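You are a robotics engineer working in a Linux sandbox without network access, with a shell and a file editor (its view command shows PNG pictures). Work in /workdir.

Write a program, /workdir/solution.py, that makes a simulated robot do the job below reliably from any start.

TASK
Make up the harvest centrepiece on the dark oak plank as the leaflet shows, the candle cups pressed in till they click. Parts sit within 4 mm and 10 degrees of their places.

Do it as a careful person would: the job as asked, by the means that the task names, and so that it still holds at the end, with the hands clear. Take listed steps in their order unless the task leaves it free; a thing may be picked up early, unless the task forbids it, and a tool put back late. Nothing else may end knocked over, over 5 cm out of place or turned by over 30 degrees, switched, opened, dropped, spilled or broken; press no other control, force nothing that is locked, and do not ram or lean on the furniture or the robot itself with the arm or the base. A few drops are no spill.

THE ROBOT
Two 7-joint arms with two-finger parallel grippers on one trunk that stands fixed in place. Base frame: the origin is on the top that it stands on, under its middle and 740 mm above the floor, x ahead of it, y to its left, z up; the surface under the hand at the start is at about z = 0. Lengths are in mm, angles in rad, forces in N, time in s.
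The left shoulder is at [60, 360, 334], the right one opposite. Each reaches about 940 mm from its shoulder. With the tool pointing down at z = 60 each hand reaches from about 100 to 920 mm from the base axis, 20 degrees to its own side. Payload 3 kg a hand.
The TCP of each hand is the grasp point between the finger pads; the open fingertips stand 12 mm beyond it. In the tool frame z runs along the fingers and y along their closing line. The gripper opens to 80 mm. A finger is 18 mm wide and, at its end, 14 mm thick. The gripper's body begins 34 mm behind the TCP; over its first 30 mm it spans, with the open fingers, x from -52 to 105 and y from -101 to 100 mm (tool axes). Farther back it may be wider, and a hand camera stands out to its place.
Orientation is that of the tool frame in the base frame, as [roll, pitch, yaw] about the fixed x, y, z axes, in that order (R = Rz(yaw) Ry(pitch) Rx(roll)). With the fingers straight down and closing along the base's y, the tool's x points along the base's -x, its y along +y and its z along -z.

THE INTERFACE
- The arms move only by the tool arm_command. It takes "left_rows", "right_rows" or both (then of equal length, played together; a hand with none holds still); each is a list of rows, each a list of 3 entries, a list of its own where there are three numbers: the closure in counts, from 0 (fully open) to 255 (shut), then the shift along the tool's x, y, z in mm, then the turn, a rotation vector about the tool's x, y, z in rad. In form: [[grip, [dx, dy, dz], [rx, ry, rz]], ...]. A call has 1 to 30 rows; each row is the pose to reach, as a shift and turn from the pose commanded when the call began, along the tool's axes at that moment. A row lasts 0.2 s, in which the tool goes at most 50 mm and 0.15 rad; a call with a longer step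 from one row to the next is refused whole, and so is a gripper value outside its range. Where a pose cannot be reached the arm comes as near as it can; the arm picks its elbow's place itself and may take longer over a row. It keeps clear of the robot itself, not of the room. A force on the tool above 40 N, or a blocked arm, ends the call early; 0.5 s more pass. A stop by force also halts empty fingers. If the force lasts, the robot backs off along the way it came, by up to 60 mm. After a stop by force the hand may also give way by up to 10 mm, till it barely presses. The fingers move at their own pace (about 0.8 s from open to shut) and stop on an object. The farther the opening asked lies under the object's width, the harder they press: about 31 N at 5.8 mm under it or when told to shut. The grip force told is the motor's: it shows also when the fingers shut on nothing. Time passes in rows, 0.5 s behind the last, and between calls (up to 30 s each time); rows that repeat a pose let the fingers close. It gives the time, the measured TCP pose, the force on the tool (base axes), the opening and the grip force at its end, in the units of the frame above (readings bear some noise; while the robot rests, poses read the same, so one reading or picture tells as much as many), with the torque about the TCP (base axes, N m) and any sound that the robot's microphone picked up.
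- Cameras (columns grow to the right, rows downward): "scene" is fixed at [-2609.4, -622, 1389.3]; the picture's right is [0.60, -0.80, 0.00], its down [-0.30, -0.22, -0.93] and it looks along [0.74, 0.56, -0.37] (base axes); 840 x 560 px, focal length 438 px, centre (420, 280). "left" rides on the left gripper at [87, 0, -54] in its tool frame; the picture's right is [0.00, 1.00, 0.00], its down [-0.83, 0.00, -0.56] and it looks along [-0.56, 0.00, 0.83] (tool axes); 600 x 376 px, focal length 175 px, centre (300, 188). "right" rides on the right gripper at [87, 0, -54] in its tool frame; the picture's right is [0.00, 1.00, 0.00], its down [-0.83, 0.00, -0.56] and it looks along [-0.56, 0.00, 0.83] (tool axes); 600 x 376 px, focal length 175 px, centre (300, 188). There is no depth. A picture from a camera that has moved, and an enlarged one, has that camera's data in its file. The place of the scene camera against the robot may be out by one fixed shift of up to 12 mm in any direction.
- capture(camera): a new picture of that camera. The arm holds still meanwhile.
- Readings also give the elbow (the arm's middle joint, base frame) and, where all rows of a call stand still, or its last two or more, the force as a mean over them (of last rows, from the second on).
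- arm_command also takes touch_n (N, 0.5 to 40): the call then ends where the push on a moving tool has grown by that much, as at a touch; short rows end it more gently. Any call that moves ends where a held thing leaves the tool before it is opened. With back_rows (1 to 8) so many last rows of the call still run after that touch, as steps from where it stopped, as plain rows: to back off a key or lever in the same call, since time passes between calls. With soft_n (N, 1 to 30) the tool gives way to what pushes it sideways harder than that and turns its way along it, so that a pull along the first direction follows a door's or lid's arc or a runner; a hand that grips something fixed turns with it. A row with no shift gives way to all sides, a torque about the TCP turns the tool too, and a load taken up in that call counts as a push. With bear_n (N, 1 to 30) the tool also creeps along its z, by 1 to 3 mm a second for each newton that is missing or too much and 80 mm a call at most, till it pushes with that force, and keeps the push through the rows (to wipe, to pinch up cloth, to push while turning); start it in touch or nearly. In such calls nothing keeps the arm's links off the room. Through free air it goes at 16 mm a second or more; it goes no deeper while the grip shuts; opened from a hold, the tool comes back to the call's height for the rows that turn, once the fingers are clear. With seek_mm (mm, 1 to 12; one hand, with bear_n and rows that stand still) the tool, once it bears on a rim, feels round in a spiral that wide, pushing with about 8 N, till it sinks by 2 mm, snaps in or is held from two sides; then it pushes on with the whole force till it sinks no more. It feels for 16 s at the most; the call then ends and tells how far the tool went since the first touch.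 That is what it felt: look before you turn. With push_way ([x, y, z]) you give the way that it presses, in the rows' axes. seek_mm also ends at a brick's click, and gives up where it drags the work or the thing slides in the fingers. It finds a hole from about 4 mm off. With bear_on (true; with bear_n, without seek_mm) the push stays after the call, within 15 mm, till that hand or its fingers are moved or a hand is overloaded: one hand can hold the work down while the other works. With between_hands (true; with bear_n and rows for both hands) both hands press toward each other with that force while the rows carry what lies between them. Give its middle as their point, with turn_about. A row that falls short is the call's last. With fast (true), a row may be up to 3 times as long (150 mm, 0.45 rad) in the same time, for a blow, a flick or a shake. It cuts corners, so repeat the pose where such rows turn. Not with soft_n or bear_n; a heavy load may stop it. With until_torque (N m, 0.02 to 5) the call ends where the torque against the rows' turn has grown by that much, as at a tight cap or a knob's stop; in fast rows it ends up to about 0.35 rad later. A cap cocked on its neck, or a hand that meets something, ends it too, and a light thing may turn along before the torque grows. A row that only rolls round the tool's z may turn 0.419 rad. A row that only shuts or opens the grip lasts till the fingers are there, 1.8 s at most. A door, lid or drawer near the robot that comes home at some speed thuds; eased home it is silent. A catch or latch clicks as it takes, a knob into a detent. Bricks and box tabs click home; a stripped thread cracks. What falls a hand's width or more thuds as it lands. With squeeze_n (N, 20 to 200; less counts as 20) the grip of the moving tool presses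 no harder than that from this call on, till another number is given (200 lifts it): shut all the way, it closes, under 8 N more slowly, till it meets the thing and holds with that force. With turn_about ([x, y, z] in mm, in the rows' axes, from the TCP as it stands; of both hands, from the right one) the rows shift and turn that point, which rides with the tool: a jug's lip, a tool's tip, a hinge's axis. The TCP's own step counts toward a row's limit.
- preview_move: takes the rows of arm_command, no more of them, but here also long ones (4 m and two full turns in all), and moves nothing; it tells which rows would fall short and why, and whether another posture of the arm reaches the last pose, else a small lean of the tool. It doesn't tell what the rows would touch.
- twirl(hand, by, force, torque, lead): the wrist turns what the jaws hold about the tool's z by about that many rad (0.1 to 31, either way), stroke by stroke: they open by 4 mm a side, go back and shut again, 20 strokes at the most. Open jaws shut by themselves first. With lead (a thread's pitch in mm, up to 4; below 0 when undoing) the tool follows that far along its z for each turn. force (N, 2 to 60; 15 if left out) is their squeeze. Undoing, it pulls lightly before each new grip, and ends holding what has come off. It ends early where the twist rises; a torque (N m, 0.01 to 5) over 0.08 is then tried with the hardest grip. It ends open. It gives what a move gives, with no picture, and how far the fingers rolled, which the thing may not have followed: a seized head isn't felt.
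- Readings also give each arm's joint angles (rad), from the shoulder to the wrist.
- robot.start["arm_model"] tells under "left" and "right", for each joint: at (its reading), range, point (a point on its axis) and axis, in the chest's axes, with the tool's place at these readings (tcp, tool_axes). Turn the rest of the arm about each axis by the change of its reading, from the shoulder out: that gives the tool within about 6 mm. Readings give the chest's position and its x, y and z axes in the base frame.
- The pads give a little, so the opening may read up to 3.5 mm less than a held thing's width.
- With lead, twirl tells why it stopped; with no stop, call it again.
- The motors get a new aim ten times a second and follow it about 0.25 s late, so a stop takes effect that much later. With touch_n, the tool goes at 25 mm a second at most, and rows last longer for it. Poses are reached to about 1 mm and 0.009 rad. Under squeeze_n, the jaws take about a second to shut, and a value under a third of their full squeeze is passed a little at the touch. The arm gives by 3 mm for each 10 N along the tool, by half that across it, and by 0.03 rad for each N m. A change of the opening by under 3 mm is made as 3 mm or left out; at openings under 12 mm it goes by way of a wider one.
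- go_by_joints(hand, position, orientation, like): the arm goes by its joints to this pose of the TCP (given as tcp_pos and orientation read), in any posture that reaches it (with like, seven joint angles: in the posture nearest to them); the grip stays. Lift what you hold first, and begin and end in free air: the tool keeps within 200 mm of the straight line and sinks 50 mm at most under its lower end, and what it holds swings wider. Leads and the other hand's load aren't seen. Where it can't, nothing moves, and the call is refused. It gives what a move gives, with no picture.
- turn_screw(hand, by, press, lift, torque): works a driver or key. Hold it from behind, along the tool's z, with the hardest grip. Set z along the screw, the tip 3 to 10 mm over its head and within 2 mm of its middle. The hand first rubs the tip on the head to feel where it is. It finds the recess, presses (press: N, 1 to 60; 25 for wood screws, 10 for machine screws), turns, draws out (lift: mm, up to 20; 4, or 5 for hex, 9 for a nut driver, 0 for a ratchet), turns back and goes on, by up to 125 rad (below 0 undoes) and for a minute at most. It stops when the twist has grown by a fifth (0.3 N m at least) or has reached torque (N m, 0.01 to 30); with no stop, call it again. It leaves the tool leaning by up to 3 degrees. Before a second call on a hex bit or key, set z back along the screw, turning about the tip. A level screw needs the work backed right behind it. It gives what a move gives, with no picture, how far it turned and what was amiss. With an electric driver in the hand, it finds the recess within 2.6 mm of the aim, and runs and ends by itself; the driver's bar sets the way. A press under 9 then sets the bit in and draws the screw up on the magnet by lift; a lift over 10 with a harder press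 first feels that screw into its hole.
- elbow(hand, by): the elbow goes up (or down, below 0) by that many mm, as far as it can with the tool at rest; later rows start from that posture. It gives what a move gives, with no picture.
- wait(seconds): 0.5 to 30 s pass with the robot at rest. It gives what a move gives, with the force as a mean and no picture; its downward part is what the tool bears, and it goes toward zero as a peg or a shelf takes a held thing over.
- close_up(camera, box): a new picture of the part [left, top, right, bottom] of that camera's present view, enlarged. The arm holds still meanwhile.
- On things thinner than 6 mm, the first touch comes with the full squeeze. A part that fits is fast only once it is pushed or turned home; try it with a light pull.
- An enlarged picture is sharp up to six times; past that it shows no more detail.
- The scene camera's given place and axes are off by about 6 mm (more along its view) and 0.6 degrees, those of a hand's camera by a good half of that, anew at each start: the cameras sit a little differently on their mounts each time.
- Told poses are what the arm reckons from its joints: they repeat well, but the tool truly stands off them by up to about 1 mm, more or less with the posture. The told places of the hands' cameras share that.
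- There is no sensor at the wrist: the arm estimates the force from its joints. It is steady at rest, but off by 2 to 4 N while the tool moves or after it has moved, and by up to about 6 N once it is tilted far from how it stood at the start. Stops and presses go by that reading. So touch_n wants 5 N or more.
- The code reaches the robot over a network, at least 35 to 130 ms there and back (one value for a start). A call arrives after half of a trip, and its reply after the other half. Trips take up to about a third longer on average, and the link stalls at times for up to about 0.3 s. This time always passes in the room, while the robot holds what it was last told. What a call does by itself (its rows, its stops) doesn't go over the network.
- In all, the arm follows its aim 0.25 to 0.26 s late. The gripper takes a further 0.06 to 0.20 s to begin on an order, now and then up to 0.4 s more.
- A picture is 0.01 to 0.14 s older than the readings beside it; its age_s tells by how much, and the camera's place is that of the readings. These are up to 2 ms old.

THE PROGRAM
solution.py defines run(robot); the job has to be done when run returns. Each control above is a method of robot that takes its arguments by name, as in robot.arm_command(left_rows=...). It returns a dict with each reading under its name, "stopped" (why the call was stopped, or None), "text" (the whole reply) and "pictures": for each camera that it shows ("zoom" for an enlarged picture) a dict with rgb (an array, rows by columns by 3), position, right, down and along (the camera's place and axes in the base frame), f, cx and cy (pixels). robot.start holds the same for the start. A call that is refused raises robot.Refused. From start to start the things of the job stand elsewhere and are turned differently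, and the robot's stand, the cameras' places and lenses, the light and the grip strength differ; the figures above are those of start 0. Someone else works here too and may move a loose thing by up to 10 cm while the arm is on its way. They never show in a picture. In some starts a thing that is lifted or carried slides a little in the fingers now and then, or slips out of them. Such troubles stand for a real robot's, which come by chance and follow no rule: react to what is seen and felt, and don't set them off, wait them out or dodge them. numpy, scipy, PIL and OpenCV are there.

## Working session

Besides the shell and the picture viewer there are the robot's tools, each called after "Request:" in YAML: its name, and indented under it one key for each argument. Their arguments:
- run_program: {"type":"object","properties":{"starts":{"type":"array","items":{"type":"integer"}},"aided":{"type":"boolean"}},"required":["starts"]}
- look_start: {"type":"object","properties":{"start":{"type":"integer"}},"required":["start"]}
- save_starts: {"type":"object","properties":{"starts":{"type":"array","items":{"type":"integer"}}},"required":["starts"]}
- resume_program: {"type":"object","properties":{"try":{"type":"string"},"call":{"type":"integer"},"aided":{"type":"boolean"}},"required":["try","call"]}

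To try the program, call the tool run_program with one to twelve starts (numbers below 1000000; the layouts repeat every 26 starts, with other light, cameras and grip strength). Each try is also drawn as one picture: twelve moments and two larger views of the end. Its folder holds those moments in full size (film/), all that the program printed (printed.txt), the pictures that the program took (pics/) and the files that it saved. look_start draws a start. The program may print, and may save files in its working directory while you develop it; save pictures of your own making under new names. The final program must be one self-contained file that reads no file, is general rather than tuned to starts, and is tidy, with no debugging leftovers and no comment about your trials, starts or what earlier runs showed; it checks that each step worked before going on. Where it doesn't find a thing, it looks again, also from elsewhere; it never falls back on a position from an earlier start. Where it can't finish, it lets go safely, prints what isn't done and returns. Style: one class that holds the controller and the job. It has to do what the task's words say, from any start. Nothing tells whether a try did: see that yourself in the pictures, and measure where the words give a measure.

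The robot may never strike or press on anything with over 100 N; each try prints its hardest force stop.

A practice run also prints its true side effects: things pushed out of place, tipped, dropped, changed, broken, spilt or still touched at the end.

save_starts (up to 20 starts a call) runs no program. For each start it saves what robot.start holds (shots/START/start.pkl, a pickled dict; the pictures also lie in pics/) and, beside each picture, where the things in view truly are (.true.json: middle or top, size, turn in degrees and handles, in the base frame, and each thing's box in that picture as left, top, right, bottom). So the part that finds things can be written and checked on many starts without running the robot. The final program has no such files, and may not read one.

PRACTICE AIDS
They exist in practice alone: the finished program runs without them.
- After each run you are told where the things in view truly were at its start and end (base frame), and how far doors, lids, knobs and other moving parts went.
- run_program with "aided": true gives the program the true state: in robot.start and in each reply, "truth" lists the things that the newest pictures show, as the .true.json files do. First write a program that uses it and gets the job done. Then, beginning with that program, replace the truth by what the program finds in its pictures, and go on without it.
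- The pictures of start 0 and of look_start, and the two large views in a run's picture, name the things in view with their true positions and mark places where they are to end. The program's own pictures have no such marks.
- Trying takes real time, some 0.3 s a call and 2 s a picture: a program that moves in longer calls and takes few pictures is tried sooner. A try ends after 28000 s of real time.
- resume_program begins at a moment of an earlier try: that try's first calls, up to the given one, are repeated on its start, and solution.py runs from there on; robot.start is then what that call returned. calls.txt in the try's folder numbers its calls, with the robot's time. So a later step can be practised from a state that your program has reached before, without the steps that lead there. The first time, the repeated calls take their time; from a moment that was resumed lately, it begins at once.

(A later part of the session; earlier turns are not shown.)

Request:
run_program:
  starts: [138,139,142,143,144,145,156,158,160,166,167,168]

```text
start 138: the program ran to its end; ended at 1640 s after 894 calls; force stops 0; side effects: none; picture: runs/089_start138/film.png
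truly, at the start (base frame, mm): oak plank middle [386.0, -29.0, 23.0], turned -94.0 degrees; short candle middle [452.0, 371.0, 63.0], turned -65.0 degrees; tall candle middle [420.0, 439.0, 83.0], turned -65.0 degrees; short candle middle [484.0, 303.0, 63.0], turned -65.0 degrees; white gourd middle [216.0, -456.0, 30.0], turned 54.0 degrees; orange gourd middle [234.0, -350.0, 18.0], turned 107.0 degrees; green gourd middle [200.0, -210.0, 29.0], turned -94.0 degrees; striped gourd middle [208.0, -118.0, 31.0], turned -40.0 degrees; heather posy middle [465.0, -287.0, 14.0], turned -8.0 degrees; heather posy middle [434.0, -534.0, 14.0], turned -121.0 degrees; candle cup middle [217.0, 316.0, 21.0], turned 152.0 degrees; centrepiece leaflet middle [623.0, -112.0, 133.0], turned -85.0 degrees; gourd block middle [325.0, -335.0, 17.0], turned -90.0 degrees
truly, at the end (base frame, mm): oak plank middle [386.0, -29.0, 23.0], turned -94.0 degrees; short candle middle [404.0, -161.0, 106.0], turned 64.0 degrees; tall candle middle [414.0, -32.0, 127.0], turned 40.0 degrees; short candle middle [424.0, 98.0, 107.0], turned -66.0 degrees; white gourd middle [366.0, 98.0, 53.0], turned -176.0 degrees; orange gourd middle [360.0, 15.0, 51.0], turned -18.0 degrees; green gourd middle [353.0, -68.0, 58.0], turned 4.0 degrees; striped gourd middle [346.0, -152.0, 54.0], turned 8.0 degrees; heather posy middle [421.0, 35.0, 81.0], turned -153.0 degrees; heather posy middle [410.0, -96.0, 81.0], turned -133.0 degrees; candle cup middle [424.0, 98.0, 51.0], turned 114.0 degrees; candle cup middle [404.0, -161.0, 50.0], turned 129.0 degrees; candle cup middle [414.0, -31.0, 51.0], turned 54.0 degrees

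start 139: the program ran to its end; ended at 1816 s after 986 calls; force stops 0; side effects: none; picture: runs/089_start139/film.png
truly, at the start (base frame, mm): oak plank middle [329.0, 157.0, 23.0], turned -91.0 degrees; short candle middle [326.0, 467.0, 63.0], turned -87.0 degrees; tall candle middle [322.0, 542.0, 83.0], turned -87.0 degrees; short candle middle [329.0, 392.0, 63.0], turned -87.0 degrees; white gourd middle [322.0, -342.0, 30.0], turned 117.0 degrees; orange gourd middle [244.0, -115.0, 18.0], turned 69.0 degrees; green gourd middle [508.0, -87.0, 27.0], turned 4.0 degrees; striped gourd middle [457.0, -6.0, 31.0], turned 119.0 degrees; heather posy middle [195.0, -213.0, 14.0], turned 156.0 degrees; candle cup middle [357.0, 621.0, 21.0], turned -147.0 degrees; candle cup middle [443.0, 511.0, 21.0], turned -23.0 degrees; candle cup middle [291.0, 647.0, 21.0], turned -3.0 degrees; centrepiece leaflet middle [640.0, 111.0, 133.0], turned -86.0 degrees; candle block middle [291.0, 465.0, 17.0], turned -87.0 degrees; gourd block middle [334.0, -174.0, 17.0], turned -92.0 degrees
truly, at the end (base frame, mm): oak plank middle [328.0, 157.0, 23.0], turned -91.0 degrees; short candle middle [354.0, 26.0, 106.0], turned 174.0 degrees; tall candle middle [357.0, 157.0, 126.0], turned -150.0 degrees; short candle middle [359.0, 286.0, 107.0], turned -19.0 degrees; white gourd middle [301.0, 283.0, 53.0], turned -6.0 degrees; orange gourd middle [299.0, 199.0, 51.0], turned 150.0 degrees; green gourd middle [298.0, 116.0, 58.0], turned 164.0 degrees; striped gourd middle [296.0, 33.0, 54.0], turned 19.0 degrees; heather posy middle [357.0, 221.0, 81.0], turned -105.0 degrees; heather posy middle [356.0, 92.0, 81.0], turned -121.0 degrees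; candle cup middle [356.0, 157.0, 50.0], turned 156.0 degrees; candle cup middle [359.0, 287.0, 51.0], turned -101.0 degrees; candle cup middle [354.0, 27.0, 50.0], turned -47.0 degrees
Looking again: the fingers didn't get round the heather posy.
Looking again: the orange gourd is not in the fingers.

start 142: the program ran to its end; ended at 1885 s after 998 calls; force stops 0; side effects: none; picture: runs/089_start142/film.png
truly, at the start (base frame, mm): oak plank middle [182.0, 165.0, 23.0], turned 3.0 degrees; short candle middle [327.0, 427.0, 63.0], turned -89.0 degrees; tall candle middle [325.0, 502.0, 83.0], turned -89.0 degrees; short candle middle [328.0, 352.0, 63.0], turned -89.0 degrees; white gourd middle [332.0, -392.0, 30.0], turned -53.0 degrees; orange gourd middle [155.0, -157.0, 28.0], turned -77.0 degrees; green gourd middle [255.0, -67.0, 20.0], turned -156.0 degrees; striped gourd middle [369.0, 26.0, 31.0], turned -72.0 degrees; heather posy middle [178.0, 30.0, 14.0], turned -3.0 degrees; heather posy middle [418.0, -336.0, 14.0], turned 137.0 degrees; candle cup middle [404.0, 355.0, 21.0], turned -140.0 degrees; candle cup middle [260.0, 310.0, 39.0], turned -137.0 degrees; candle cup middle [174.0, 572.0, 21.0], turned -167.0 degrees; centrepiece leaflet middle [584.0, 188.0, 133.0], turned -85.0 degrees; candle block middle [292.0, 426.0, 17.0], turned -89.0 degrees
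truly, at the end (base frame, mm): oak plank middle [181.0, 194.0, 23.0], turned 2.0 degrees; short candle middle [310.0, 227.0, 106.0], turned -124.0 degrees; tall candle middle [180.0, 221.0, 127.0], turned -156.0 degrees; short candle middle [50.0, 217.0, 106.0], turned -87.0 degrees; white gourd middle [58.0, 159.0, 53.0], turned -43.0 degrees; orange gourd middle [141.0, 162.0, 51.0], turned 164.0 degrees; green gourd middle [224.0, 165.0, 58.0], turned 71.0 degrees; striped gourd middle [307.0, 169.0, 54.0], turned -2.0 degrees; heather posy middle [115.0, 219.0, 81.0], turned -21.0 degrees; heather posy middle [244.0, 227.0, 81.0], turned -147.0 degrees; candle cup middle [180.0, 222.0, 51.0], turned 151.0 degrees; candle cup middle [50.0, 217.0, 50.0], turned -50.0 degrees; candle cup middle [310.0, 227.0, 50.0], turned 134.0 degrees

start 143: the program ran to its end; ended at 1678 s after 910 calls; force stops 0; side effects: none; picture: runs/089_start143/film.png
truly, at the start (base frame, mm): oak plank middle [306.0, 97.0, 23.0], turned -91.0 degrees; short candle middle [321.0, 418.0, 63.0], turned -83.0 degrees; tall candle middle [312.0, 493.0, 83.0], turned -83.0 degrees; short candle middle [330.0, 344.0, 63.0], turned -83.0 degrees; white gourd middle [183.0, -39.0, 30.0], turned 169.0 degrees; orange gourd middle [433.0, -122.0, 28.0], turned 112.0 degrees; green gourd middle [469.0, 8.0, 29.0], turned 137.0 degrees; striped gourd middle [197.0, 56.0, 31.0], turned 23.0 degrees; heather posy middle [479.0, -247.0, 14.0], turned 48.0 degrees; heather posy middle [283.0, -424.0, 14.0], turned 44.0 degrees; candle cup middle [215.0, 309.0, 17.0], turned -100.0 degrees; candle cup middle [458.0, 490.0, 21.0], turned -31.0 degrees; centrepiece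 leaflet middle [612.0, 128.0, 133.0], turned -87.0 degrees; candle block middle [286.0, 414.0, 17.0], turned -83.0 degrees; gourd block middle [325.0, -235.0, 17.0], turned -90.0 degrees
truly, at the end (base frame, mm): oak plank middle [307.0, 97.0, 23.0], turned -91.0 degrees; short candle middle [334.0, -34.0, 107.0], turned -157.0 degrees; tall candle middle [335.0, 97.0, 127.0], turned -81.0 degrees; short candle middle [337.0, 227.0, 107.0], turned -34.0 degrees; white gourd middle [278.0, 223.0, 53.0], turned -33.0 degrees; orange gourd middle [277.0, 139.0, 51.0], turned -101.0 degrees; green gourd middle [277.0, 56.0, 58.0], turned 29.0 degrees; striped gourd middle [275.0, -28.0, 54.0], turned 73.0 degrees; heather posy middle [336.0, 162.0, 81.0], turned -127.0 degrees; heather posy middle [334.0, 32.0, 81.0], turned -79.0 degrees; candle cup middle [333.0, -33.0, 51.0], turned 118.0 degrees; candle cup middle [336.0, 227.0, 51.0], turned -137.0 degrees; candle cup middle [335.0, 97.0, 51.0], turned -128.0 degrees

start 144: the program ran to its end; ended at 1969 s after 1060 calls; force stops 0; side effects: none; picture: runs/089_start144/film.png
truly, at the start (base frame, mm): oak plank middle [345.0, 101.0, 23.0], turned -80.0 degrees; short candle middle [366.0, 477.0, 63.0], turned -94.0 degrees; tall candle middle [371.0, 551.0, 83.0], turned -94.0 degrees; short candle middle [361.0, 402.0, 63.0], turned -94.0 degrees; white gourd middle [236.0, -372.0, 30.0], turned 129.0 degrees; orange gourd middle [458.0, -174.0, 28.0], turned -68.0 degrees; green gourd middle [284.0, -29.0, 28.0], turned -177.0 degrees; striped gourd middle [472.0, -239.0, 26.0], turned 23.0 degrees; heather posy middle [568.0, -276.0, 14.0], turned 41.0 degrees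; heather posy middle [143.0, -101.0, 14.0], turned -41.0 degrees; candle cup middle [420.0, 332.0, 21.0], turned -11.0 degrees; candle block middle [331.0, 479.0, 17.0], turned -94.0 degrees; centrepiece leaflet middle [586.0, 217.0, 133.0], turned -93.0 degrees; gourd block middle [325.0, -235.0, 17.0], turned -90.0 degrees
truly, at the end (base frame, mm): oak plank middle [345.0, 101.0, 23.0], turned -80.0 degrees; short candle middle [397.0, -22.0, 106.0], turned 156.0 degrees; tall candle middle [374.0, 106.0, 127.0], turned -178.0 degrees; short candle middle [351.0, 235.0, 106.0], turned -23.0 degrees; white gourd middle [294.0, 219.0, 53.0], turned -121.0 degrees; orange gourd middle [309.0, 138.0, 51.0], turned -180.0 degrees; green gourd middle [323.0, 55.0, 58.0], turned -124.0 degrees; striped gourd middle [338.0, -27.0, 54.0], turned -152.0 degrees; heather posy middle [385.0, 42.0, 81.0], turned -149.0 degrees; heather posy middle [362.0, 170.0, 81.0], turned 91.0 degrees; candle cup middle [396.0, -22.0, 50.0], turned -174.0 degrees; candle cup middle [373.0, 106.0, 51.0], turned -144.0 degrees; candle cup middle [350.0, 234.0, 50.0], turned -29.0 degrees
Looking again: the green gourd is not where it was.
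Looking again: the green gourd is not where it was.

start 145: the program ran to its end; ended at 1890 s after 959 calls; force stops 0; side effects: none; picture: runs/089_start145/film.png
truly, at the start (base frame, mm): oak plank middle [314.0, 170.0, 23.0], turned -89.0 degrees; green gourd middle [460.0, 190.0, 22.0], turned 51.0 degrees; striped gourd middle [452.0, -126.0, 31.0], turned -27.0 degrees; heather posy middle [472.0, -22.0, 14.0], turned -167.0 degrees; heather posy middle [533.0, -257.0, 14.0], turned 107.0 degrees; candle cup middle [451.0, 555.0, 21.0], turned -165.0 degrees; centrepiece leaflet middle [598.0, 275.0, 133.0], turned -94.0 degrees; candle block middle [230.0, 578.0, 17.0], turned -108.0 degrees
truly, at the end (base frame, mm): oak plank middle [314.0, 170.0, 23.0], turned -89.0 degrees; short candle middle [343.0, 40.0, 107.0], turned 159.0 degrees; tall candle middle [342.0, 171.0, 127.0], turned 158.0 degrees; short candle middle [341.0, 300.0, 107.0], turned -138.0 degrees; white gourd middle [282.0, 295.0, 53.0], turned 66.0 degrees; orange gourd middle [283.0, 211.0, 51.0], turned -44.0 degrees; green gourd middle [284.0, 128.0, 58.0], turned -151.0 degrees; striped gourd middle [285.0, 45.0, 54.0], turned -146.0 degrees; heather posy middle [341.0, 236.0, 81.0], turned -59.0 degrees; heather posy middle [343.0, 106.0, 81.0], turned -74.0 degrees; candle cup middle [340.0, 301.0, 51.0], turned -132.0 degrees; candle cup middle [343.0, 41.0, 51.0], turned 121.0 degrees; candle cup middle [342.0, 171.0, 51.0], turned -170.0 degrees; corner post middle [430.0, -704.0, 42.0], turned 0.0 degrees; price slate middle [305.0, -625.0, 39.0], turned -90.0 degrees
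Looking again: the candle cup is not in the fingers.

start 156: the program ran to its end; ended at 2152 s after 1187 calls; force stops 1, the hardest at 40 N; side effects: none; picture: runs/089_start156/film.png
truly, at the start (base frame, mm): oak plank middle [310.0, -100.0, 23.0], turned -90.0 degrees; short candle middle [301.0, 265.0, 63.0], turned -104.0 degrees; tall candle middle [319.0, 338.0, 83.0], turned -104.0 degrees; short candle middle [283.0, 193.0, 63.0], turned -104.0 degrees; white gourd middle [207.0, -531.0, 30.0], turned 167.0 degrees; orange gourd middle [456.0, -191.0, 28.0], turned 14.0 degrees; striped gourd middle [282.0, -611.0, 31.0], turned -96.0 degrees; heather posy middle [460.0, -427.0, 14.0], turned 9.0 degrees; heather posy middle [474.0, -296.0, 14.0], turned -122.0 degrees; candle cup middle [441.0, 292.0, 21.0], turned 160.0 degrees; candle cup middle [455.0, -78.0, 21.0], turned -109.0 degrees; centrepiece leaflet middle [643.0, -32.0, 133.0], turned -94.0 degrees; gourd block middle [325.0, -435.0, 17.0], turned -90.0 degrees
truly, at the end (base frame, mm): oak plank middle [310.0, -100.0, 23.0], turned -90.0 degrees; short candle middle [339.0, -229.0, 106.0], turned 59.0 degrees; tall candle middle [338.0, -99.0, 127.0], turned 22.0 degrees; short candle middle [338.0, 31.0, 107.0], turned 75.0 degrees; white gourd middle [280.0, 25.0, 53.0], turned -37.0 degrees; orange gourd middle [280.0, -58.0, 51.0], turned 36.0 degrees; green gourd middle [280.0, -142.0, 58.0], turned -97.0 degrees; striped gourd middle [280.0, -225.0, 54.0], turned -140.0 degrees; heather posy middle [338.0, -34.0, 81.0], turned 155.0 degrees; heather posy middle [339.0, -164.0, 81.0], turned -99.0 degrees; candle cup middle [338.0, -230.0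, 50.0], turned -46.0 degrees; candle cup middle [338.0, -100.0, 51.0], turned -48.0 degrees; candle cup middle [338.0, 30.0, 51.0], turned 111.0 degrees
Looking again: the heather posy is not in the fingers.
Looking again: the striped gourd is not in the fingers.
Looking again: the striped gourd is not where it was.

start 158: the program ran to its end; ended at 1943 s after 1064 calls; force stops 0; side effects: none; picture: runs/089_start158/film.png
truly, at the start (base frame, mm): oak plank middle [296.0, 224.0, 23.0], turned -90.0 degrees; short candle middle [385.0, 578.0, 63.0], turned -78.0 degrees; tall candle middle [370.0, 652.0, 83.0], turned -78.0 degrees; short candle middle [400.0, 505.0, 63.0], turned -78.0 degrees; white gourd middle [200.0, -251.0, 30.0], turned 84.0 degrees; orange gourd middle [186.0, 215.0, 28.0], turned -61.0 degrees; green gourd middle [182.0, -67.0, 29.0], turned 6.0 degrees; heather posy middle [104.0, -63.0, 14.0], turned 2.0 degrees; heather posy middle [438.0, 23.0, 14.0], turned 54.0 degrees; candle cup middle [243.0, 679.0, 21.0], turned -38.0 degrees; candle cup middle [232.0, 577.0, 21.0], turned -169.0 degrees; candle cup middle [471.0, 468.0, 21.0], turned -127.0 degrees; centrepiece leaflet middle [631.0, 153.0, 133.0], turned -89.0 degrees; candle block middle [351.0, 571.0, 17.0], turned -78.0 degrees; gourd block middle [325.0, -135.0, 17.0], turned -90.0 degrees
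truly, at the end (base frame, mm): oak plank middle [328.0, 225.0, 23.0], turned -95.0 degrees; short candle middle [344.0, 92.0, 107.0], turned -169.0 degrees; tall candle middle [356.0, 222.0, 127.0], turned -82.0 degrees; short candle middle [369.0, 351.0, 106.0], turned -9.0 degrees; white gourd middle [310.0, 352.0, 53.0], turned 159.0 degrees; orange gourd middle [303.0, 269.0, 51.0], turned -139.0 degrees; green gourd middle [295.0, 186.0, 58.0], turned 16.0 degrees; striped gourd middle [287.0, 103.0, 54.0], turned -38.0 degrees; heather posy middle [351.0, 158.0, 81.0], turned -22.0 degrees; heather posy middle [362.0, 287.0, 81.0], turned -61.0 degrees; candle cup middle [344.0, 92.0, 51.0], turned 124.0 degrees; candle cup middle [356.0, 222.0, 51.0], turned 109.0 degrees; candle cup middle [369.0, 351.0, 50.0], turned -119.0 degrees; corner post middle [430.0, -704.0, 42.0], turned 0.0 degrees; price slate middle [305.0, -625.0, 39.0], turned -90.0 degrees
Looking again: the striped gourd is not in the fingers.

start 160: the program ran to its end; ended at 1663 s after 905 calls; force stops 0; side effects: none; picture: runs/089_start160/film.png
truly, at the start (base frame, mm): oak plank middle [309.0, 193.0, 23.0], turned -134.0 degrees; short candle middle [329.0, 493.0, 63.0], turned -92.0 degrees; tall candle middle [332.0, 568.0, 83.0], turned -92.0 degrees; short candle middle [327.0, 418.0, 63.0], turned -92.0 degrees; white gourd middle [462.0, -198.0, 30.0], turned -33.0 degrees; orange gourd middle [376.0, -42.0, 17.0], turned 177.0 degrees; green gourd middle [348.0, -419.0, 28.0], turned 126.0 degrees; striped gourd middle [442.0, -318.0, 31.0], turned 35.0 degrees; heather posy middle [145.0, -77.0, 14.0], turned 117.0 degrees; candle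 cup middle [456.0, 450.0, 21.0], turned -43.0 degrees; candle cup middle [321.0, 649.0, 21.0], turned -144.0 degrees; candle cup middle [451.0, 558.0, 21.0], turned -38.0 degrees; centrepiece leaflet middle [632.0, 197.0, 133.0], turned -91.0 degrees; candle block middle [294.0, 494.0, 17.0], turned -92.0 degrees; gourd block middle [325.0, -185.0, 17.0], turned -90.0 degrees
truly, at the end (base frame, mm): oak plank middle [309.0, 193.0, 23.0], turned -134.0 degrees; short candle middle [238.0, 79.0, 107.0], turned 168.0 degrees; tall candle middle [329.0, 173.0, 127.0], turned -139.0 degrees; short candle middle [420.0, 266.0, 107.0], turned -21.0 degrees; white gourd middle [375.0, 304.0, 53.0], turned 39.0 degrees; orange gourd middle [317.0, 243.0, 51.0], turned 75.0 degrees; green gourd middle [259.0, 183.0, 58.0], turned 44.0 degrees; striped gourd middle [200.0, 124.0, 54.0], turned -139.0 degrees; heather posy middle [374.0, 220.0, 81.0], turned -157.0 degrees; heather posy middle [285.0, 127.0, 81.0], turned -89.0 degrees; candle cup middle [420.0, 266.0, 51.0], turned -122.0 degrees; candle cup middle [238.0, 80.0, 51.0], turned 69.0 degrees; candle cup middle [329.0, 173.0, 51.0], turned -99.0 degrees

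start 166: the program ran to its end; ended at 2248 s after 1206 calls; force stops 0; side effects: none; picture: runs/089_start166/film.png
truly, at the start (base frame, mm): oak plank middle [248.0, -129.0, 23.0], turned 19.0 degrees; short candle middle [229.0, 124.0, 63.0], turned -108.0 degrees; tall candle middle [252.0, 195.0, 83.0], turned -108.0 degrees; short candle middle [206.0, 52.0, 63.0], turned -108.0 degrees; white gourd middle [280.0, -628.0, 23.0], turned 55.0 degrees; orange gourd middle [224.0, -365.0, 28.0], turned -83.0 degrees; green gourd middle [640.0, -520.0, 28.0], turned -134.0 degrees; striped gourd middle [434.0, -330.0, 31.0], turned 117.0 degrees; heather posy middle [391.0, -633.0, 14.0], turned 148.0 degrees; heather posy middle [575.0, -406.0, 14.0], turned -57.0 degrees; candle cup middle [320.0, 392.0, 21.0], turned -177.0 degrees; candle cup middle [359.0, 50.0, 21.0], turned 105.0 degrees; candle cup middle [84.0, 74.0, 21.0], turned 89.0 degrees; centrepiece leaflet middle [585.0, 14.0, 133.0], turned -78.0 degrees; gourd block middle [325.0, -435.0, 17.0], turned -90.0 degrees
truly, at the end (base frame, mm): oak plank middle [240.0, -96.0, 23.0], turned 13.0 degrees; short candle middle [360.0, -40.0, 107.0], turned -138.0 degrees; tall candle middle [234.0, -70.0, 127.0], turned -1.0 degrees; short candle middle [107.0, -97.0, 106.0], turned -53.0 degrees; white gourd middle [125.0, -153.0, 53.0], turned -164.0 degrees; orange gourd middle [206.0, -135.0, 51.0], turned -144.0 degrees; green gourd middle [288.0, -116.0, 58.0], turned -98.0 degrees; striped gourd middle [369.0, -98.0, 54.0], turned 57.0 degrees; heather posy middle [297.0, -55.0, 81.0], turned 97.0 degrees; heather posy middle [170.0, -84.0, 81.0], turned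 -117.0 degrees; candle cup middle [361.0, -40.0, 51.0], turned 39.0 degrees; candle cup middle [234.0, -69.0, 51.0], turned -10.0 degrees; candle cup middle [107.0, -97.0, 50.0], turned 125.0 degrees
Looking again: the fingers cannot get at the candle cup.
Looking again: the fingers didn't get round the candle cup.

start 167: the program ran to its end; ended at 2428 s after 1288 calls; force stops 0; side effects: none; picture: runs/089_start167/film.png
truly, at the start (base frame, mm): oak plank middle [266.0, 161.0, 23.0], turned -83.0 degrees; short candle middle [403.0, 523.0, 63.0], turned -94.0 degrees; tall candle middle [408.0, 598.0, 83.0], turned -94.0 degrees; short candle middle [398.0, 449.0, 63.0], turned -94.0 degrees; white gourd middle [163.0, -245.0, 23.0], turned 171.0 degrees; orange gourd middle [426.0, 27.0, 28.0], turned 87.0 degrees; green gourd middle [496.0, -361.0, 28.0], turned -174.0 degrees; striped gourd middle [445.0, -66.0, 31.0], turned 40.0 degrees; heather posy middle [480.0, -216.0, 14.0], turned -24.0 degrees; heather posy middle [107.0, -199.0, 14.0], turned 82.0 degrees; candle cup middle [408.0, 243.0, 21.0], turned 13.0 degrees; candle cup middle [454.0, 356.0, 21.0], turned -92.0 degrees; centrepiece leaflet middle [621.0, 148.0, 133.0], turned -90.0 degrees; candle block middle [368.0, 526.0, 17.0], turned -94.0 degrees; gourd block middle [315.0, -178.0, 17.0], turned -88.0 degrees
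truly, at the end (base frame, mm): oak plank middle [298.0, 162.0, 23.0], turned -89.0 degrees; short candle middle [329.0, 33.0, 107.0], turned -60.0 degrees; tall candle middle [326.0, 163.0, 127.0], turned 20.0 degrees; short candle middle [324.0, 292.0, 106.0], turned -27.0 degrees; white gourd middle [266.0, 286.0, 53.0], turned -138.0 degrees; orange gourd middle [267.0, 203.0, 51.0], turned -41.0 degrees; green gourd middle [269.0, 119.0, 58.0], turned -32.0 degrees; striped gourd middle [271.0, 37.0, 54.0], turned 47.0 degrees; heather posy middle [325.0, 228.0, 81.0], turned -86.0 degrees; heather posy middle [327.0, 98.0, 81.0], turned 136.0 degrees; candle cup middle [329.0, 33.0, 51.0], turned -98.0 degrees; candle cup middle [324.0, 293.0, 50.0], turned -90.0 degrees; candle cup middle [326.0, 163.0, 51.0], turned -111.0 degrees
Looking again: the candle cup is not in the fingers.
Looking again: the candle cup is not in the fingers.
Looking again: the fingers didn't get round the white gourd.
Looking again: the white gourd is not where it was.
Looking again: the tall candle doesn't sit at its place.

start 168: the program ran to its end; ended at 1655 s after 901 calls; force stops 0; side effects: none; picture: runs/089_start168/film.png
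truly, at the start (base frame, mm): oak plank middle [182.0, 165.0, 23.0], turned 3.0 degrees; short candle middle [327.0, 427.0, 63.0], turned -89.0 degrees; tall candle middle [325.0, 502.0, 83.0], turned -89.0 degrees; short candle middle [328.0, 352.0, 63.0], turned -89.0 degrees; white gourd middle [332.0, -392.0, 30.0], turned -53.0 degrees; orange gourd middle [155.0, -157.0, 28.0], turned -77.0 degrees; green gourd middle [255.0, -67.0, 20.0], turned -156.0 degrees; striped gourd middle [369.0, 26.0, 31.0], turned -72.0 degrees; heather posy middle [178.0, 30.0, 14.0], turned -3.0 degrees; heather posy middle [418.0, -336.0, 14.0], turned 137.0 degrees; candle cup middle [404.0, 355.0, 21.0], turned -140.0 degrees; candle cup middle [260.0, 310.0, 39.0], turned -137.0 degrees; candle cup middle [174.0, 572.0, 21.0], turned -167.0 degrees; centrepiece leaflet middle [584.0, 188.0, 133.0], turned -85.0 degrees; candle block middle [292.0, 426.0, 17.0], turned -89.0 degrees
truly, at the end (base frame, mm): oak plank middle [181.0, 194.0, 23.0], turned 3.0 degrees; short candle middle [310.0, 229.0, 107.0], turned -124.0 degrees; tall candle middle [181.0, 222.0, 126.0], turned 177.0 degrees; short candle middle [51.0, 216.0, 107.0], turned -105.0 degrees; white gourd middle [58.0, 158.0, 53.0], turned -43.0 degrees; orange gourd middle [141.0, 163.0, 51.0], turned 163.0 degrees; green gourd middle [224.0, 166.0, 58.0], turned 73.0 degrees; striped gourd middle [307.0, 170.0, 54.0], turned -2.0 degrees; heather posy middle [114.0, 220.0, 81.0], turned 12.0 degrees; heather posy middle [244.0, 225.0, 81.0], turned -133.0 degrees; candle cup middle [180.0, 222.0, 50.0], turned -160.0 degrees; candle cup middle [50.0, 217.0, 51.0], turned -125.0 degrees; candle cup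 middle [310.0, 228.0, 51.0], turned 135.0 degrees
```

```bash
cd /workdir && ls runs/089_start156 | grep -v pkl | head -20; cat dev/lg.sh; grep -n -i "force\|stopped" runs/089_start156/calls.txt | head -20; for s in 156 167 166; do echo == $s; grep -E "SETBACK|REFUSED|SWING|SHORT|NO MEASURE|NO TIP|verify|lean|shove|thud|END|STOP" runs/089_start$s/log.txt | grep -v "NO ROUTE" | cut -c1-220; done
```

```text
calls.txt
film
film.png
log.txt
pics
printed.txt
solution.py
# compact log: lg.sh RUN_START
python3 - "$@" <<'PY'
import sys,re
f='/workdir/runs/%s/log.txt'%sys.argv[1].replace('_','_start'); out=[]; lo=int(sys.argv[2]) if len(sys.argv)>2 else 0; hi=int(sys.argv[3]) if len(sys.argv)>3 else 1e9
skip=('socket','spot','anchor [','aligned','calib') if len(sys.argv)<5 else ()
for l in open(f):
    if not re.match(r'\[ *\d+\]',l): continue
    t=int(l[1:l.index(']')]); s=re.sub(r' +',' ',l[l.index(']')+1:].strip()).replace('[ ','[').replace(' ]',']')
    if not lo<=t<=hi or s.startswith(skip): continue
    s=re.sub(r'stopped in row (\d+) \(\w+ hand\): the force on the tool changed.*got','TOUCH',s)
    if s.startswith('push'):
        m=re.match(r'push (\S+) \[(\S+) (\S+) (\S+)\]',s); x='%.1f/%.0f'%(float(m[1]),float(m[4]))+('(%.0f)'%((float(m[2])**2+float(m[3])**2)**.5) if abs(float(m[2]))+abs(float(m[3]))>4 else '')+('!' if 'True' in s else '')
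        if out[-1].startswith(' push'): out[-1]+=' '+x
        else: out.append(' push '+x)
    elif out and out[-1].startswith(' push') and s.startswith('shift') and ('TOUCH None' in s or 'None snap' in s): out[-1]+=' T'*('TOUCH' in s)
    else: out.append(('%d '%t if s[:4] in('====','SETB','stoc') else '')+(s.split('[')[0] if s.startswith('over') else s[:170]))
print('\n'.join(out))
PY
== 156
[ 444] SHORT left [ 1.5  -0.87 44.97] [-1.1   2.57 -3.57] own 478.57 other 143.02 142.29 plinth 60.0 mast 60.0 joint 1.1
[ 526] verify heather posy [-0.06 -1.08  1.53] 3.36 fit 0.45 10
[ 526] lean 2.89 1
[ 586] verify heather posy [-1.5   0.56  0.69] 5.83 fit 0.55 12
[ 586] lean 4.71 2
[ 657] verify heather posy [-0.03  0.31  0.84] 0.44 fit 0.5 14
[ 657] lean 0.54 3
[ 689] SWING right stopped (right hand): the held thing left the tool; the commanded pose is now the measured one thud [ 0.21  0.22 -0.14  2.51 -0.13  0.43 -1.38] [-0.05 -0.02  0.06  0.    0.09  0.1   0.98]
[ 689] SETBACK the heather posy is not in the fingers
[ 792] verify heather posy [0.61 0.63 3.52] 1.52 fit 0.5 19
[ 792] lean 1.64 1
[ 873] verify tall candle [ 0.34  1.76 -1.2 ] 0.63 fit 0.61 22
[ 943] verify short candle [-0.01  0.98  2.07] 1.19 fit 0.89 25
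[1013] verify short candle [0.42 0.57 0.36] 0.56 fit 0.9 28
[1091] verify white gourd [-0.51  0.7   0.22] 1.99 fit 0.81 31
[1261] verify orange gourd [ 0.63 -0.76 -0.02] 1.02 fit 0.91 34
[1516] verify green gourd [-0.05 -1.1  -0.21] 1.76 fit 0.72 38
[1555] SWING right stopped (right hand): the held thing left the tool; the commanded pose is now the measured one thud [ 0.38 -0.24 -0.63  2.8   1.2   0.2  -2.52] [-0.06  0.    0.02 -0.   -0.08  0.06  0.01]
[1555] SETBACK the striped gourd is not in the fingers
[1696] SETBACK the striped gourd is not where it was
[1872] verify striped gourd [-0.48  0.24 -0.12] 0.58 fit 0.6 48
[1884] verify green gourd [-0.47 -1.59 -0.15] 1.88 fit 0.7 49
[1893] verify heather posy [-0.19  0.3   2.88] 0.81 fit 0.46 50
[1900] verify heather posy [-0.06  0.75  1.26] 0.33 fit 0.48 51
[1905] verify tall candle [-0.3   1.05 -0.17] 0.46 fit 0.6 52
[1913] verify short candle [-0.01  1.19  1.74] 0.39 fit 0.85 53
[1920] verify short candle [0.31 0.59 0.26] 0.46 fit 0.85 54
[1923] END 2151.6 cpu 224.77 [309.98 -99.94   4.71]
== 167
[ 223] SETBACK the candle cup is not in the fingers
[ 298] SETBACK the candle cup is not in the fingers
[ 431] SHORT right [ 0.44 -0.87 44.99] [-0.44 -2.13 -3.99] own 489.05 other 65.25 68.28 plinth 60.0 mast 60.0 joint 1.03
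[ 683] shove right [172.5  209.86  35.97] [53.56  6.91  0.  ]
[ 693] SHORT right [53.56  6.91  0.  ] [-5.06  1.59  3.5 ] own 403.27 other 75.21 110.99 plinth 60.0 mast 60.0 joint 0.53
[ 693] shoved [48.8   8.44  3.13] [-11.3   0.2   5.3]
[ 831] verify heather posy [-1.25 -1.11  0.98] 7.28 fit 0.59 16
[ 831] lean 5.7 1
[ 883] verify heather posy [ 0.69 -0.01  0.96] 0.45 fit 0.6 18
[ 883] lean 0.52 2
[ 970] SWING right None None [ 1.86 -0.87 -0.48  2.77 -0.82  1.52  1.36] [-0.09  0.03  0.07  0.01  0.04 -0.05 -0.04]
[ 993] verify heather posy [-0.73  0.71  1.38] 1.35 fit 0.48 22
[ 993] lean 1.76 1
[1076] verify tall candle [ 0.37 -0.37 -0.48] 0.4 fit 0.63 25
[1159] verify short candle [ 0.02  0.02 -0.42] 0.3 fit 0.83 28
[1255] verify short candle [0.79 1.16 0.41] 0.44 fit 0.9 31
[1380] SHORT left [  2.72  -0.77 -25.05] [-1.92  0.47 16.75] own 437.69 other 46.25 56.23 plinth 45.06 mast 60.0 joint 0.85
[1381] SHORT left [  2.37  -0.63 -22.02] [-2.37  0.63 21.92] own 437.69 other 46.28 56.23 plinth 45.13 mast 60.0 joint 0.85
[1382] SHORT left [  2.37  -0.63 -21.92] [-2.37  0.63 21.92] own 437.69 other 46.28 56.23 plinth 45.13 mast 60.0 joint 0.85
[1382] SHORT left [  2.37  -0.63 -21.92] [-2.37  0.63 21.92] own 437.69 other 46.28 56.23 plinth 45.13 mast 60.0 joint 0.85
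[1383] SHORT left [  2.37  -0.63 -21.92] [-2.37  0.63 21.92] own 437.69 other 46.28 56.23 plinth 45.13 mast 60.0 joint 0.85
[1383] SHORT left [  2.37  -0.63 -21.92] [-2.37  0.63 21.92] own 437.69 other 46.28 56.23 plinth 45.13 mast 60.0 joint 0.85
[1383] SHORT left [  2.37  -0.63 -21.92] [-2.37  0.63 21.92] own 437.69 other 46.28 56.23 plinth 45.13 mast 60.0 joint 0.85
[1384] SETBACK the fingers didn't get round the white gourd
[1511] SHORT left [  2.11  -1.66 -24.8 ] [-0.81  0.56 17.2 ] own 435.44 other 45.74 53.89 plinth 45.3 mast 60.0 joint 0.97
[1519] SHORT left [  2.55  -3.3  -55.25] [-0.55  0.5  16.35] own 423.63 other 46.59 60.61 plinth 45.1 mast 60.0 joint -0.01
[1582] SETBACK the white gourd is not where it was
[1779] verify white gourd [ 0.5 -0.7  0.4] 0.76 fit 0.66 40
[1926] verify orange gourd [ 0.27  0.   -1.11] 1.23 fit 0.89 43
[2048] verify green gourd [ 0.68  0.23 -0.33] 1.06 fit 0.68 47
[2135] verify striped gourd [ 0.57  0.67 -0.94] 0.64 fit 0.52 50
[2148] verify green gourd [ 0.33 -0.32  0.11] 0.39 fit 0.69 51
[2157] verify heather posy [0.67 0.3  0.3 ] 0.67 fit 0.52 52
[2161] verify heather posy [-0.78  0.72  0.14] 0.66 fit 0.52 53
[2166] verify tall candle [-3.92 -8.25 -0.98] 6.44 fit 0.62 54
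[2166] SETBACK the tall candle doesn't sit at its place
[2265] verify tall candle [ 0.48  0.45 -0.68] 0.56 fit 0.63 58
[2276] verify heather posy [ 0.15 -0.45  0.75] 0.25 fit 0.43 59
[2280] verify heather posy [-0.47  0.82  0.57] 0.47 fit 0.51 60
[2288] verify tall candle [0.52 0.56 0.34] 0.55 fit 0.61 61
[2296] verify short candle [ 0.81 -0.11  0.34] 0.43 fit 0.89 62
[2302] verify short candle [0.99 1.05 1.05] 0.6 fit 0.82 63
[2305] END 2428.0 cpu 378.55 [297.98 162.48   4.73]
== 166
[ 192] SETBACK the fingers cannot get at the candle cup
[ 456] SETBACK the fingers didn't get round the candle cup
[ 611] shove left [ 220.05 -231.09   35.97] [-17.93  50.94   0.  ]
[ 623] SHORT left [-17.93  50.94   0.  ] [ 1.43 -4.54  3.7 ] own 448.42 other 91.74 74.27 plinth 60.0 mast 60.0 joint 0.94
[ 623] shoved [-17.65  45.89   3.73] [ 1.7 -8.4  4.9]
[ 740] verify heather posy [-1.59  1.14  3.28] 6.41 fit 0.54 16
[ 740] lean 5.25 1
[ 797] verify heather posy [1.53 0.7  2.65] 5.13 fit 0.58 18
[ 797] lean 4.36 2
[ 860] verify heather posy [1.32 0.12 4.07] 4.71 fit 0.56 20
[ 860] lean 3.7 3
[ 926] verify heather posy [-0.06 -0.43  1.33] 0.96 fit 0.56 22
[ 926] lean 0.95 4
[1047] verify heather posy [-0.7  -0.43  0.53] 0.39 fit 0.43 26
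[1047] lean 0.63 1
[1129] verify tall candle [ 0.48 -0.81 -0.04] 0.49 fit 0.57 29
[1211] verify short candle [0.26 0.47 0.17] 0.51 fit 0.82 32
[1304] verify short candle [-0.08  0.6   0.91] 0.27 fit 0.77 35
[1414] NO MEASURE 0
[1477] NO MEASURE 1
[1551] verify white gourd [ 0.39  0.77 -0.06] 1.02 fit 0.73 40
[1678] verify orange gourd [-0.35  0.03 -0.29] 0.47 fit 0.91 43
[1814] verify green gourd [ 0.05 -0.21 -0.93] 1.1 fit 0.67 47
[1902] verify striped gourd [ 0.99  0.31 -0.62] 0.9 fit 0.72 50
[1918] verify green gourd [ 0.54 -0.58 -0.63] 0.6 fit 0.6 51
[1928] verify heather posy [-0.21 -0.01  5.34] 0.5 fit 0.29 52
[1937] verify heather posy [ 0.06 -0.58  2.48] 0.65 fit 0.59 53
[1945] verify tall candle [ 0.12 -0.88 -0.3 ] 0.38 fit 0.67 54
[1955] verify short candle [0.07 0.47 0.15] 0.52 fit 0.82 55
[1963] verify short candle [0.19 0.72 0.77] 0.49 fit 0.79 56
[1965] END 2248.2 cpu 217.32 [240.27 -96.66   0.22]
```

```bash
cd /workdir && for d in runs/089_*; do echo $d $(grep -c "NO ROUTE" $d/log.txt) $(grep END $d/log.txt | cut -c1-100); done
```

```text
runs/089_start138 7 [1499] END 1639.6 cpu 164.83 [385.58 -29.51 4.63]
runs/089_start139 11 [1756] END 1816.1 cpu 234.73 [328.51 157.53 4.7 ]
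runs/089_start142 21 [1922] END 1884.6 cpu 302.9 [180.9 194.04 0.04]
runs/089_start143 12 [1534] END 1678.2 cpu 179.87 [307.01 96.77 4.7 ]
runs/089_start144 0 [1723] END 1969.3 cpu 163.47 [345.79 101. 4.89]
runs/089_start145 104 [2647] END 1890.1 cpu 913.8 [313.35 169.33 4.73]
runs/089_start156 5 [1923] END 2151.6 cpu 224.77 [309.98 -99.94 4.71]
runs/089_start158 0 [1748] END 1943.4 cpu 164.21 [328.2 224.78 4.62]
runs/089_start160 10 [1568] END 1663.4 cpu 174.47 [308.64 192.26 3.94]
runs/089_start166 4 [1965] END 2248.2 cpu 217.32 [240.27 -96.66 0.22]
runs/089_start167 9 [2305] END 2428.0 cpu 378.55 [297.98 162.48 4.73]
runs/089_start168 6 [1500] END 1655.1 cpu 166.41 [180.72 194.71 0.04]
```

```bash
cd /workdir && ls -t dev | head -30; head -30 runs/089_start156/calls.txt; grep -n "40 N\|above\|force on the tool" runs/089_start156/log.txt | grep -v changed | cut -c1-300 | head
```

```text
sol.py
t_coarse.py
t_when4.py
t_when3.py
t_when2.py
t_when.py
tidy.py
lint.py
tidy.sh
t_cup10.py
t_v2.py
t_veil.py
t_cup9.py
mkprobe.sh
sol_057.py
t_tube2.py
t_tube.py
probe_posy.py
t_chk.py
probe.py
t_map.py
t_take2.py
world_026_41.pkl
world_026_37.pkl
world_026_27.pkl
world_026_42.pkl
t_sv1.py
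t_take.py
t_plan2.py
t_fine.py
1 0.9 s arm_command
2 1.9 s arm_command
3 4.1 s go_by_joints
4 5.5 s go_by_joints
5 5.6 s close_up
6 7.1 s go_by_joints
7 7.2 s close_up
8 8.4 s go_by_joints
9 8.4 s close_up
10 10.1 s go_by_joints
11 10.1 s close_up
12 11.6 s go_by_joints
13 11.7 s close_up
14 14.1 s go_by_joints
15 16.5 s go_by_joints
16 16.5 s close_up
17 18.1 s go_by_joints
18 18.1 s close_up
19 19.3 s go_by_joints
20 19.4 s close_up
21 21.0 s go_by_joints
22 21.1 s close_up
23 23.3 s go_by_joints
24 23.4 s close_up
25 28.3 s go_by_joints
26 31.1 s go_by_joints
27 33.6 s go_by_joints
28 34.7 s wait
29 34.7 s close_up
30 41.4 s go_by_joints
156:[ 747]   shift right [0. 0. 0.] stopped in row 1 (right hand): the force on the tool passed its limit at 40 N (the readings are from after the stop); the commanded pose is now the measured one None [2.41 0.28 2.25]
```

```bash
cd /workdir && cat dev/dbg.py src/40_motion.py
```

```text
import os; os.environ["OPENBLAS_NUM_THREADS"]="1"
import sys, time, pickle
import numpy as np
np.set_printoptions(precision=2, suppress=True, linewidth=200)
_T0 = time.time(); _N = [0]
def dbg(*a):
    print("[%4d]" % (time.time() - _T0), *[round(float(v), 2) if isinstance(v, (float, np.floating)) else v for v in a], file=open("log.txt", "a"), flush=True)
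def dump(name, obj):
    _N[0] += 1
    pickle.dump(obj, open("d%03d_%s.pkl" % (_N[0], name), "wb"))
    return _N[0]
def slim(views):
    from types import SimpleNamespace
    return [SimpleNamespace(**{**vars(v), 'hues': None, 'likeness': {}, 'plain': None, 'foreign': None, 'tint': (hues(v.rgb) - v.hues)[:, :1, :1].copy()}) for v in views]
def show(b):
    return 'NONE' if not b else '%s%.0f/l%s/a%.0f/s%.0f/h%.1f/o%.0f' % (b.hand[0].upper(), b.cost, ','.join('%.0f' % degrees_between(m.R[:, 2], -Z) for m in b.moves), np.degrees(np.arctan2(b.hold.axis[0], -b.hold.axis[2])), np.degrees(np.arcsin(b.hold.axis[1])), b.hold.cost, b.moves[0].opening - b.hold.width) + "/w%.0f" % b.hold.width
# ---------------------------------------------------------------- the controller and the job

MOST_GOES = 20  # at one part
MOST_SETTINGS = 6  # of a posy that leans


class Setback(Exception):
    """A step that did not work out."""


class Centrepiece:
    def __init__(self, robot):
        self.robot = robot
        self.state = robot.start
        self.troubles = (Setback, robot.Refused, ValueError, cv2.error)  # the last two: a fit to pictures fails
        self.random = np.random.default_rng(0)
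        self.grip = {hand: 0 for hand in HANDS}
        self.held = {hand: None for hand in HANDS}
        self.mount = {hand: np.zeros(6) for hand in HANDS}
        self.failed = {hand: [] for hand in HANDS}
        self.tint = {}
        self.boards = {}
        self.leaflet = None
        self.extent = (-1000.0, 1000.0, 720.0)
        self.in_doubt = True
        self.clicked = False
        self.slid_from = []
        self.loose = []
        self.placed = {}
        self.settings = Counter()
        self.trim = np.zeros((len(HOLES), 3))
        self.vain_looks = []
        self.stopovers = []

    # ------------------------------------------------------------ readings and plain moves

    def pose(self, hand):
        return (np.array(self.state[hand + "_tcp_pos"], float),
                Rotation.from_euler("xyz", self.state[hand + "_orientation"]).as_matrix())

    def joints(self, hand):
        return np.array(self.state[hand + "_joint angles"], float)

    def opening(self, hand):
        return self.state[hand + "_opening"]

    def squeeze(self, hand):
        return self.state[hand + "_grip_force"]

    def force(self, hand):
        return np.array(self.state.get(hand + "_mean force", self.state[hand + "_ft_force"]), float)

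    def shift(self, hand, by, step=20.0, rest=0, spin=np.zeros(3), **options):
        """Move the tool in a straight line; tell whether it went all the way."""
        p, R = self.pose(hand)
        count = int(np.clip(np.ceil(max(norm(by) / step, norm(spin) / 0.05)), 1, 30 - rest))
        rows = [[self.grip[hand], (R.T @ by * share).tolist(), (R.T @ spin * share).tolist()]
                for share in np.minimum(1, np.arange(1, count + rest + 1) / count)]
        self.state = self.robot.arm_command(**{hand + "_rows": rows}, **options)
        self.clicked |= "snap" in str(self.state.get("heard"))
        if self.state["stopped"] or "heard" in self.state: dbg("  shift", hand, by, self.state["stopped"], self.state.get("heard"), self.force(hand))  #DBG
        if not self.state["stopped"] and norm(self.pose(hand)[0] - p - by) > 4 and norm(by) > 12: T = carried(self.tool_balls(hand), *self.pose(hand)); dbg("SHORT", hand, by, self.pose(hand)[0] - p - by, "own", gap_between(T, link_balls(hand, self.joints(hand))[:9]), "other", gap_between(T, self.arm_balls(OTHER[hand])), gap_between(link_balls(hand, self.joints(hand))[6:], self.arm_balls(OTHER[hand])), "plinth", float(clearance(T, PLINTHS)), "mast", float(clearance(T, MAST)), "joint", joint_room(self.joints(hand)).min())  #DBG
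        return not self.state["stopped"] and norm(self.pose(hand)[0] - p - by) < 3

    def feel_to(self, hand, p, step):
        """Move the tool to a point, but not past a touch that recurs at one place; tell whether it got there."""
        for _ in range(4):
            before = self.pose(hand)[0]
            if self.shift(hand, p - before, step=step, touch_n=7):
                break
            self.check_hold(hand)
            if norm(self.pose(hand)[0] - before) < 2:
                break
            step = min(step, 1.5)
        return norm(self.pose(hand)[0] - p) < 3

    def home_in(self, hand, p, R, within=0.45):
        """Correct the tool's pose till its reading agrees with the one wanted."""
        for _ in range(6):
            at, axes = self.pose(hand)
            spin = Rotation.from_matrix(R @ axes.T).as_rotvec()
            spin *= norm(spin) > within / 50
            if norm(p - at) < within and not spin.any():
                break
            self.shift(hand, (p - at) * (1 if norm(p - at) > 1.5 else 0.6), step=8, rest=1, spin=spin)
            if self.state["stopped"]:
                return False
        return norm(self.pose(hand)[0] - p) < within + 1.5

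    def set_jaws(self, hand, opening, rest=0, **options):
        self.grip[hand] = int(round(255 * (1 - np.clip(opening / 80, 0, 1))))
        self.shift(hand, np.zeros(3), rest=rest, **options)

    def close_on(self, hand, hold):
        self.set_jaws(hand, pinch(hold), rest=3)
        self.tighten(hand)

    def tighten(self, hand):
        if self.squeeze(hand) < 6.5:
            self.set_jaws(hand, self.opening(hand) - 4, rest=3)

    def check_hold(self, hand):
        hold = self.held[hand]
        if hold:
            self.tighten(hand)
        if hold and (self.squeeze(hand) < 4 or self.opening(hand) < 0.4 * hold.width):
            self.held[hand] = None
            raise Setback(f"the {hold.sort.name} is not in the fingers")

    # ------------------------------------------------------------ keeping clear

    def parts(self):
        return self.loose + list(self.placed.values())

    def obstacles(self, *without):
        wall = solid((self.extent[2] + 490, 0, 0), (500, 3000, 3000))
        solids = [BENCH, wall, *MAST, *PLINTHS]
        solids += [board_solid(name, place) for name, place in self.boards.items()]
        if self.leaflet is not None:
            solids += leaflet_solids(self.leaflet)
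        parts = [part for part in self.parts() if not any(part is other for other in without)]
        return solids + [body for part in parts for body in part_solids(part)]

    def tool_balls(self, hand):
        balls = [PALM, finger_balls(self.opening(hand))[1::2]]
        if self.held[hand]:
            balls.append(part_balls(self.held[hand]))
        return np.vstack(balls)

    def arm_balls(self, hand, laden=True):
        q = self.joints(hand)
        tool = self.tool_balls(hand) if laden else np.vstack([PALM, finger_balls(self.opening(hand)) + (0, 0, 0, 1.5)])
        return np.vstack([link_balls(hand, q), carried(tool, *self.pose(hand))])

    def room(self, hand, q, solids, other, with_tool=True):
        """The least gaps that postures leave: of the arm and of the tool to the things, and of all to anything.

        The robot guards itself, so less will do there."""
        links, other = link_balls(hand, q), other[other[:, 3] > 7]
        trunk, arm = links[..., :9, :], links[..., 6:, :]
        tool = carried(self.tool_balls(hand), *joint_frames(hand, q)[-1])
        guarded = np.minimum.reduce([
            clearance(tool, KEEP_OUT), gap_between(links[..., 3:, :], other) - 32, gap_between(tool, other[2:]) - 20,
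            gap_between(links[..., 19:, :], trunk) - 30, gap_between(tool, trunk[..., 2:, :]) - 20,
            gap_between(tool, links[..., 15:19, :]) + 15])
        things = [clearance(arm, solids), clearance(tool, solids if with_tool else [])]
        least = np.minimum.reduce([
            *things, 1.5 * guarded + 4, clearance(links[..., 6:15, :], MAST, 90) - 28, clearance(tool, MAST) - 5,
            300 * (q[..., 1] + 1.05), 860 - links[..., 2].max(-1)])
        return np.stack([*things, least], -1)

    def best_posture(self, hand, p, R, onward=(), need=25.0, solids=None):
        """An easy posture for a tool pose in free air, from which these straight moves can go onward; else None."""
        q = postures(hand, p, R)
        solids, other = solids or self.obstacles(), self.arm_balls(OTHER[hand])
        failures = sum(norm(p - at) < 40 and norm(R - axes) < 0.5 for at, axes in self.failed[hand])
        cost = awkwardness(q) + 0.2 * norm(q - self.joints(hand), axis=1) + 4 * failures
        order = np.argsort(cost)[:60:1 + min(len(q) // 20, 3)]
        order = order[self.room(hand, q[order], solids, other).min(1) > need] if len(q) else order
        q, end, cost = q[order], q[order], cost[order]
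        for shift in onward:
            if len(q):
                end, miss = follow(hand, end, shift)
                gap = self.room(hand, end, solids, other, with_tool=False).min(1)
                cost = cost + (strain(end) + np.maximum(40 - gap, 0) / 25) / len(onward)
                free = (miss < 2) & (joint_room(end).min(-1) > 0.06) & (gap > 5)
                q, end, cost = q[free], end[free], cost[free]
        return SimpleNamespace(hand=hand, q=q[cost.argmin()], cost=cost.min()) if len(q) else None

    def posture_above(self, hand, p, R, up, solids, *onward):
        """A posture from which the tool can come straight down to a pose, from less high if need be; else None."""
        for height, cost in ((85, 0), (50, 2)):
            if posture := self.best_posture(hand, p + height * up, R, [-height * up, *onward], 5, solids):
                return SimpleNamespace(hand=hand, q=posture.q, cost=posture.cost + cost, p=p, R=R, up=up, height=height)
        return None

    def route(self, hand, goal, margin):
        """Postures that lead to the goal by free, straight joint moves (two trees grown together).

        A gap may be under the margin only near an end at which that same gap is."""
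        start, solids, other = self.joints(hand), self.obstacles(), self.arm_balls(OTHER[hand])
        ends = np.array([start, goal])
        end_room = self.room(hand, ends, solids, other)

        def advance(a, b):
            q = np.linspace(a, b, int(np.abs(b - a).max() / 0.04) + 2)
            need = np.minimum(margin, (end_room - 3 + 25 * norm(q[:, None] - ends, axis=2, keepdims=True)).min(1))
            blocked = np.flatnonzero((self.room(hand, q, solids, other) < need).any(1))
            return (q[max(blocked[0] - 2, 0)], False) if len(blocked) else (b, True)

        def grow(tree, target):
            branch = min(tree, key=lambda way: norm(way[-1] - target))
            q, arrived = advance(branch[-1], target)
            if arrived or norm(q - branch[-1]) > 0.1:
                branch = branch + [q]
                tree.append(branch)
            return branch, arrived

        if advance(start, goal)[1]:
            return [goal]
        trees = [[[start]], [[goal]]]
        raised = np.vstack([follow(hand, ends, lift * Z)[0] for lift in (50, 110, 180)])
        for k in range(400):
            around = self.random.dirichlet((1, 1, 1, 1)) @ np.vstack([ends, raised[-2:]])
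            sample = raised[k] if k < len(raised) else around + self.random.normal(size=7) * min(0.15 + k / 150, 1)
            out, _ = grow(trees[k % 2], np.clip(sample, LIMITS[:, 0] + 0.2, LIMITS[:, 1] - 0.2))
            back, joined = grow(trees[1 - k % 2], out[-1])
            if joined:
                way = (out + back[-2::-1])[::-1 if k % 2 else 1]
                short, i = [], 0
                while i < len(way) - 1:
                    i = next(j for j in range(len(way) - 1, i, -1) if j == i + 1 or advance(way[i], way[j])[1])
                    short.append(way[i])
                return short
        return None

    def swing(self, hand, goal):
        """One straight joint move, in pieces short enough for the robot to take as they are."""
        q = np.linspace(self.joints(hand), goal, 21)
        path, axes = joint_frames(hand, q)[-1]
        bulge = norm(path - np.linspace(path[0], path[-1], 21), axis=1).max()
        if bulge < 150 and path[:, 2].min() > min(path[0, 2], path[-1, 2]) - 35:
            try:
                self.state = self.robot.go_by_joints(hand=hand, position=path[-1].tolist(),
                                                     orientation=roll_pitch_yaw(axes[-1]), like=goal.tolist())
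                if self.state["stopped"] or norm(np.array(self.state[hand + "_elbow"]) - joint_frames(hand, goal)[3][0]) > 20 or "heard" in self.state: dbg("SWING", hand, self.state["stopped"], self.state.get("heard"), goal, self.joints(hand) - goal)  #DBG
                return not self.state["stopped"] and norm(self.pose(hand)[0] - path[-1]) < 5
            except self.robot.Refused:
                if norm(path[-1] - path[0]) < 40 and np.abs(q[-1] - q[0]).max() < 0.4:
                    dbg("REFUSED", hand, sys.exc_info()[1], q[0], goal)  #DBG
                    return False
        return self.swing(hand, q[10]) and self.swing(hand, goal)

    def travel(self, hand, goal):
        """Take the arm to a posture through free air; tell whether it got there."""
        if np.abs(self.joints(hand) - goal).max() < 0.004:
            return True
        for margin in (35, 50, 20):
            way = self.route(hand, goal, margin)
            if not way: dbg("NO ROUTE", hand, margin, self.joints(hand), goal, "other", self.joints(OTHER[hand]))  #DBG
            arrived = bool(way) and all(self.swing(hand, q) for q in way)
            self.check_hold(hand)
            if arrived:
                return True
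        self.failed[hand].append(joint_frames(hand, goal)[-1])
        return False

    def park(self, hand):
        return np.abs(self.joints(hand) - REST).max() < 0.1 or self.travel(hand, REST)
```

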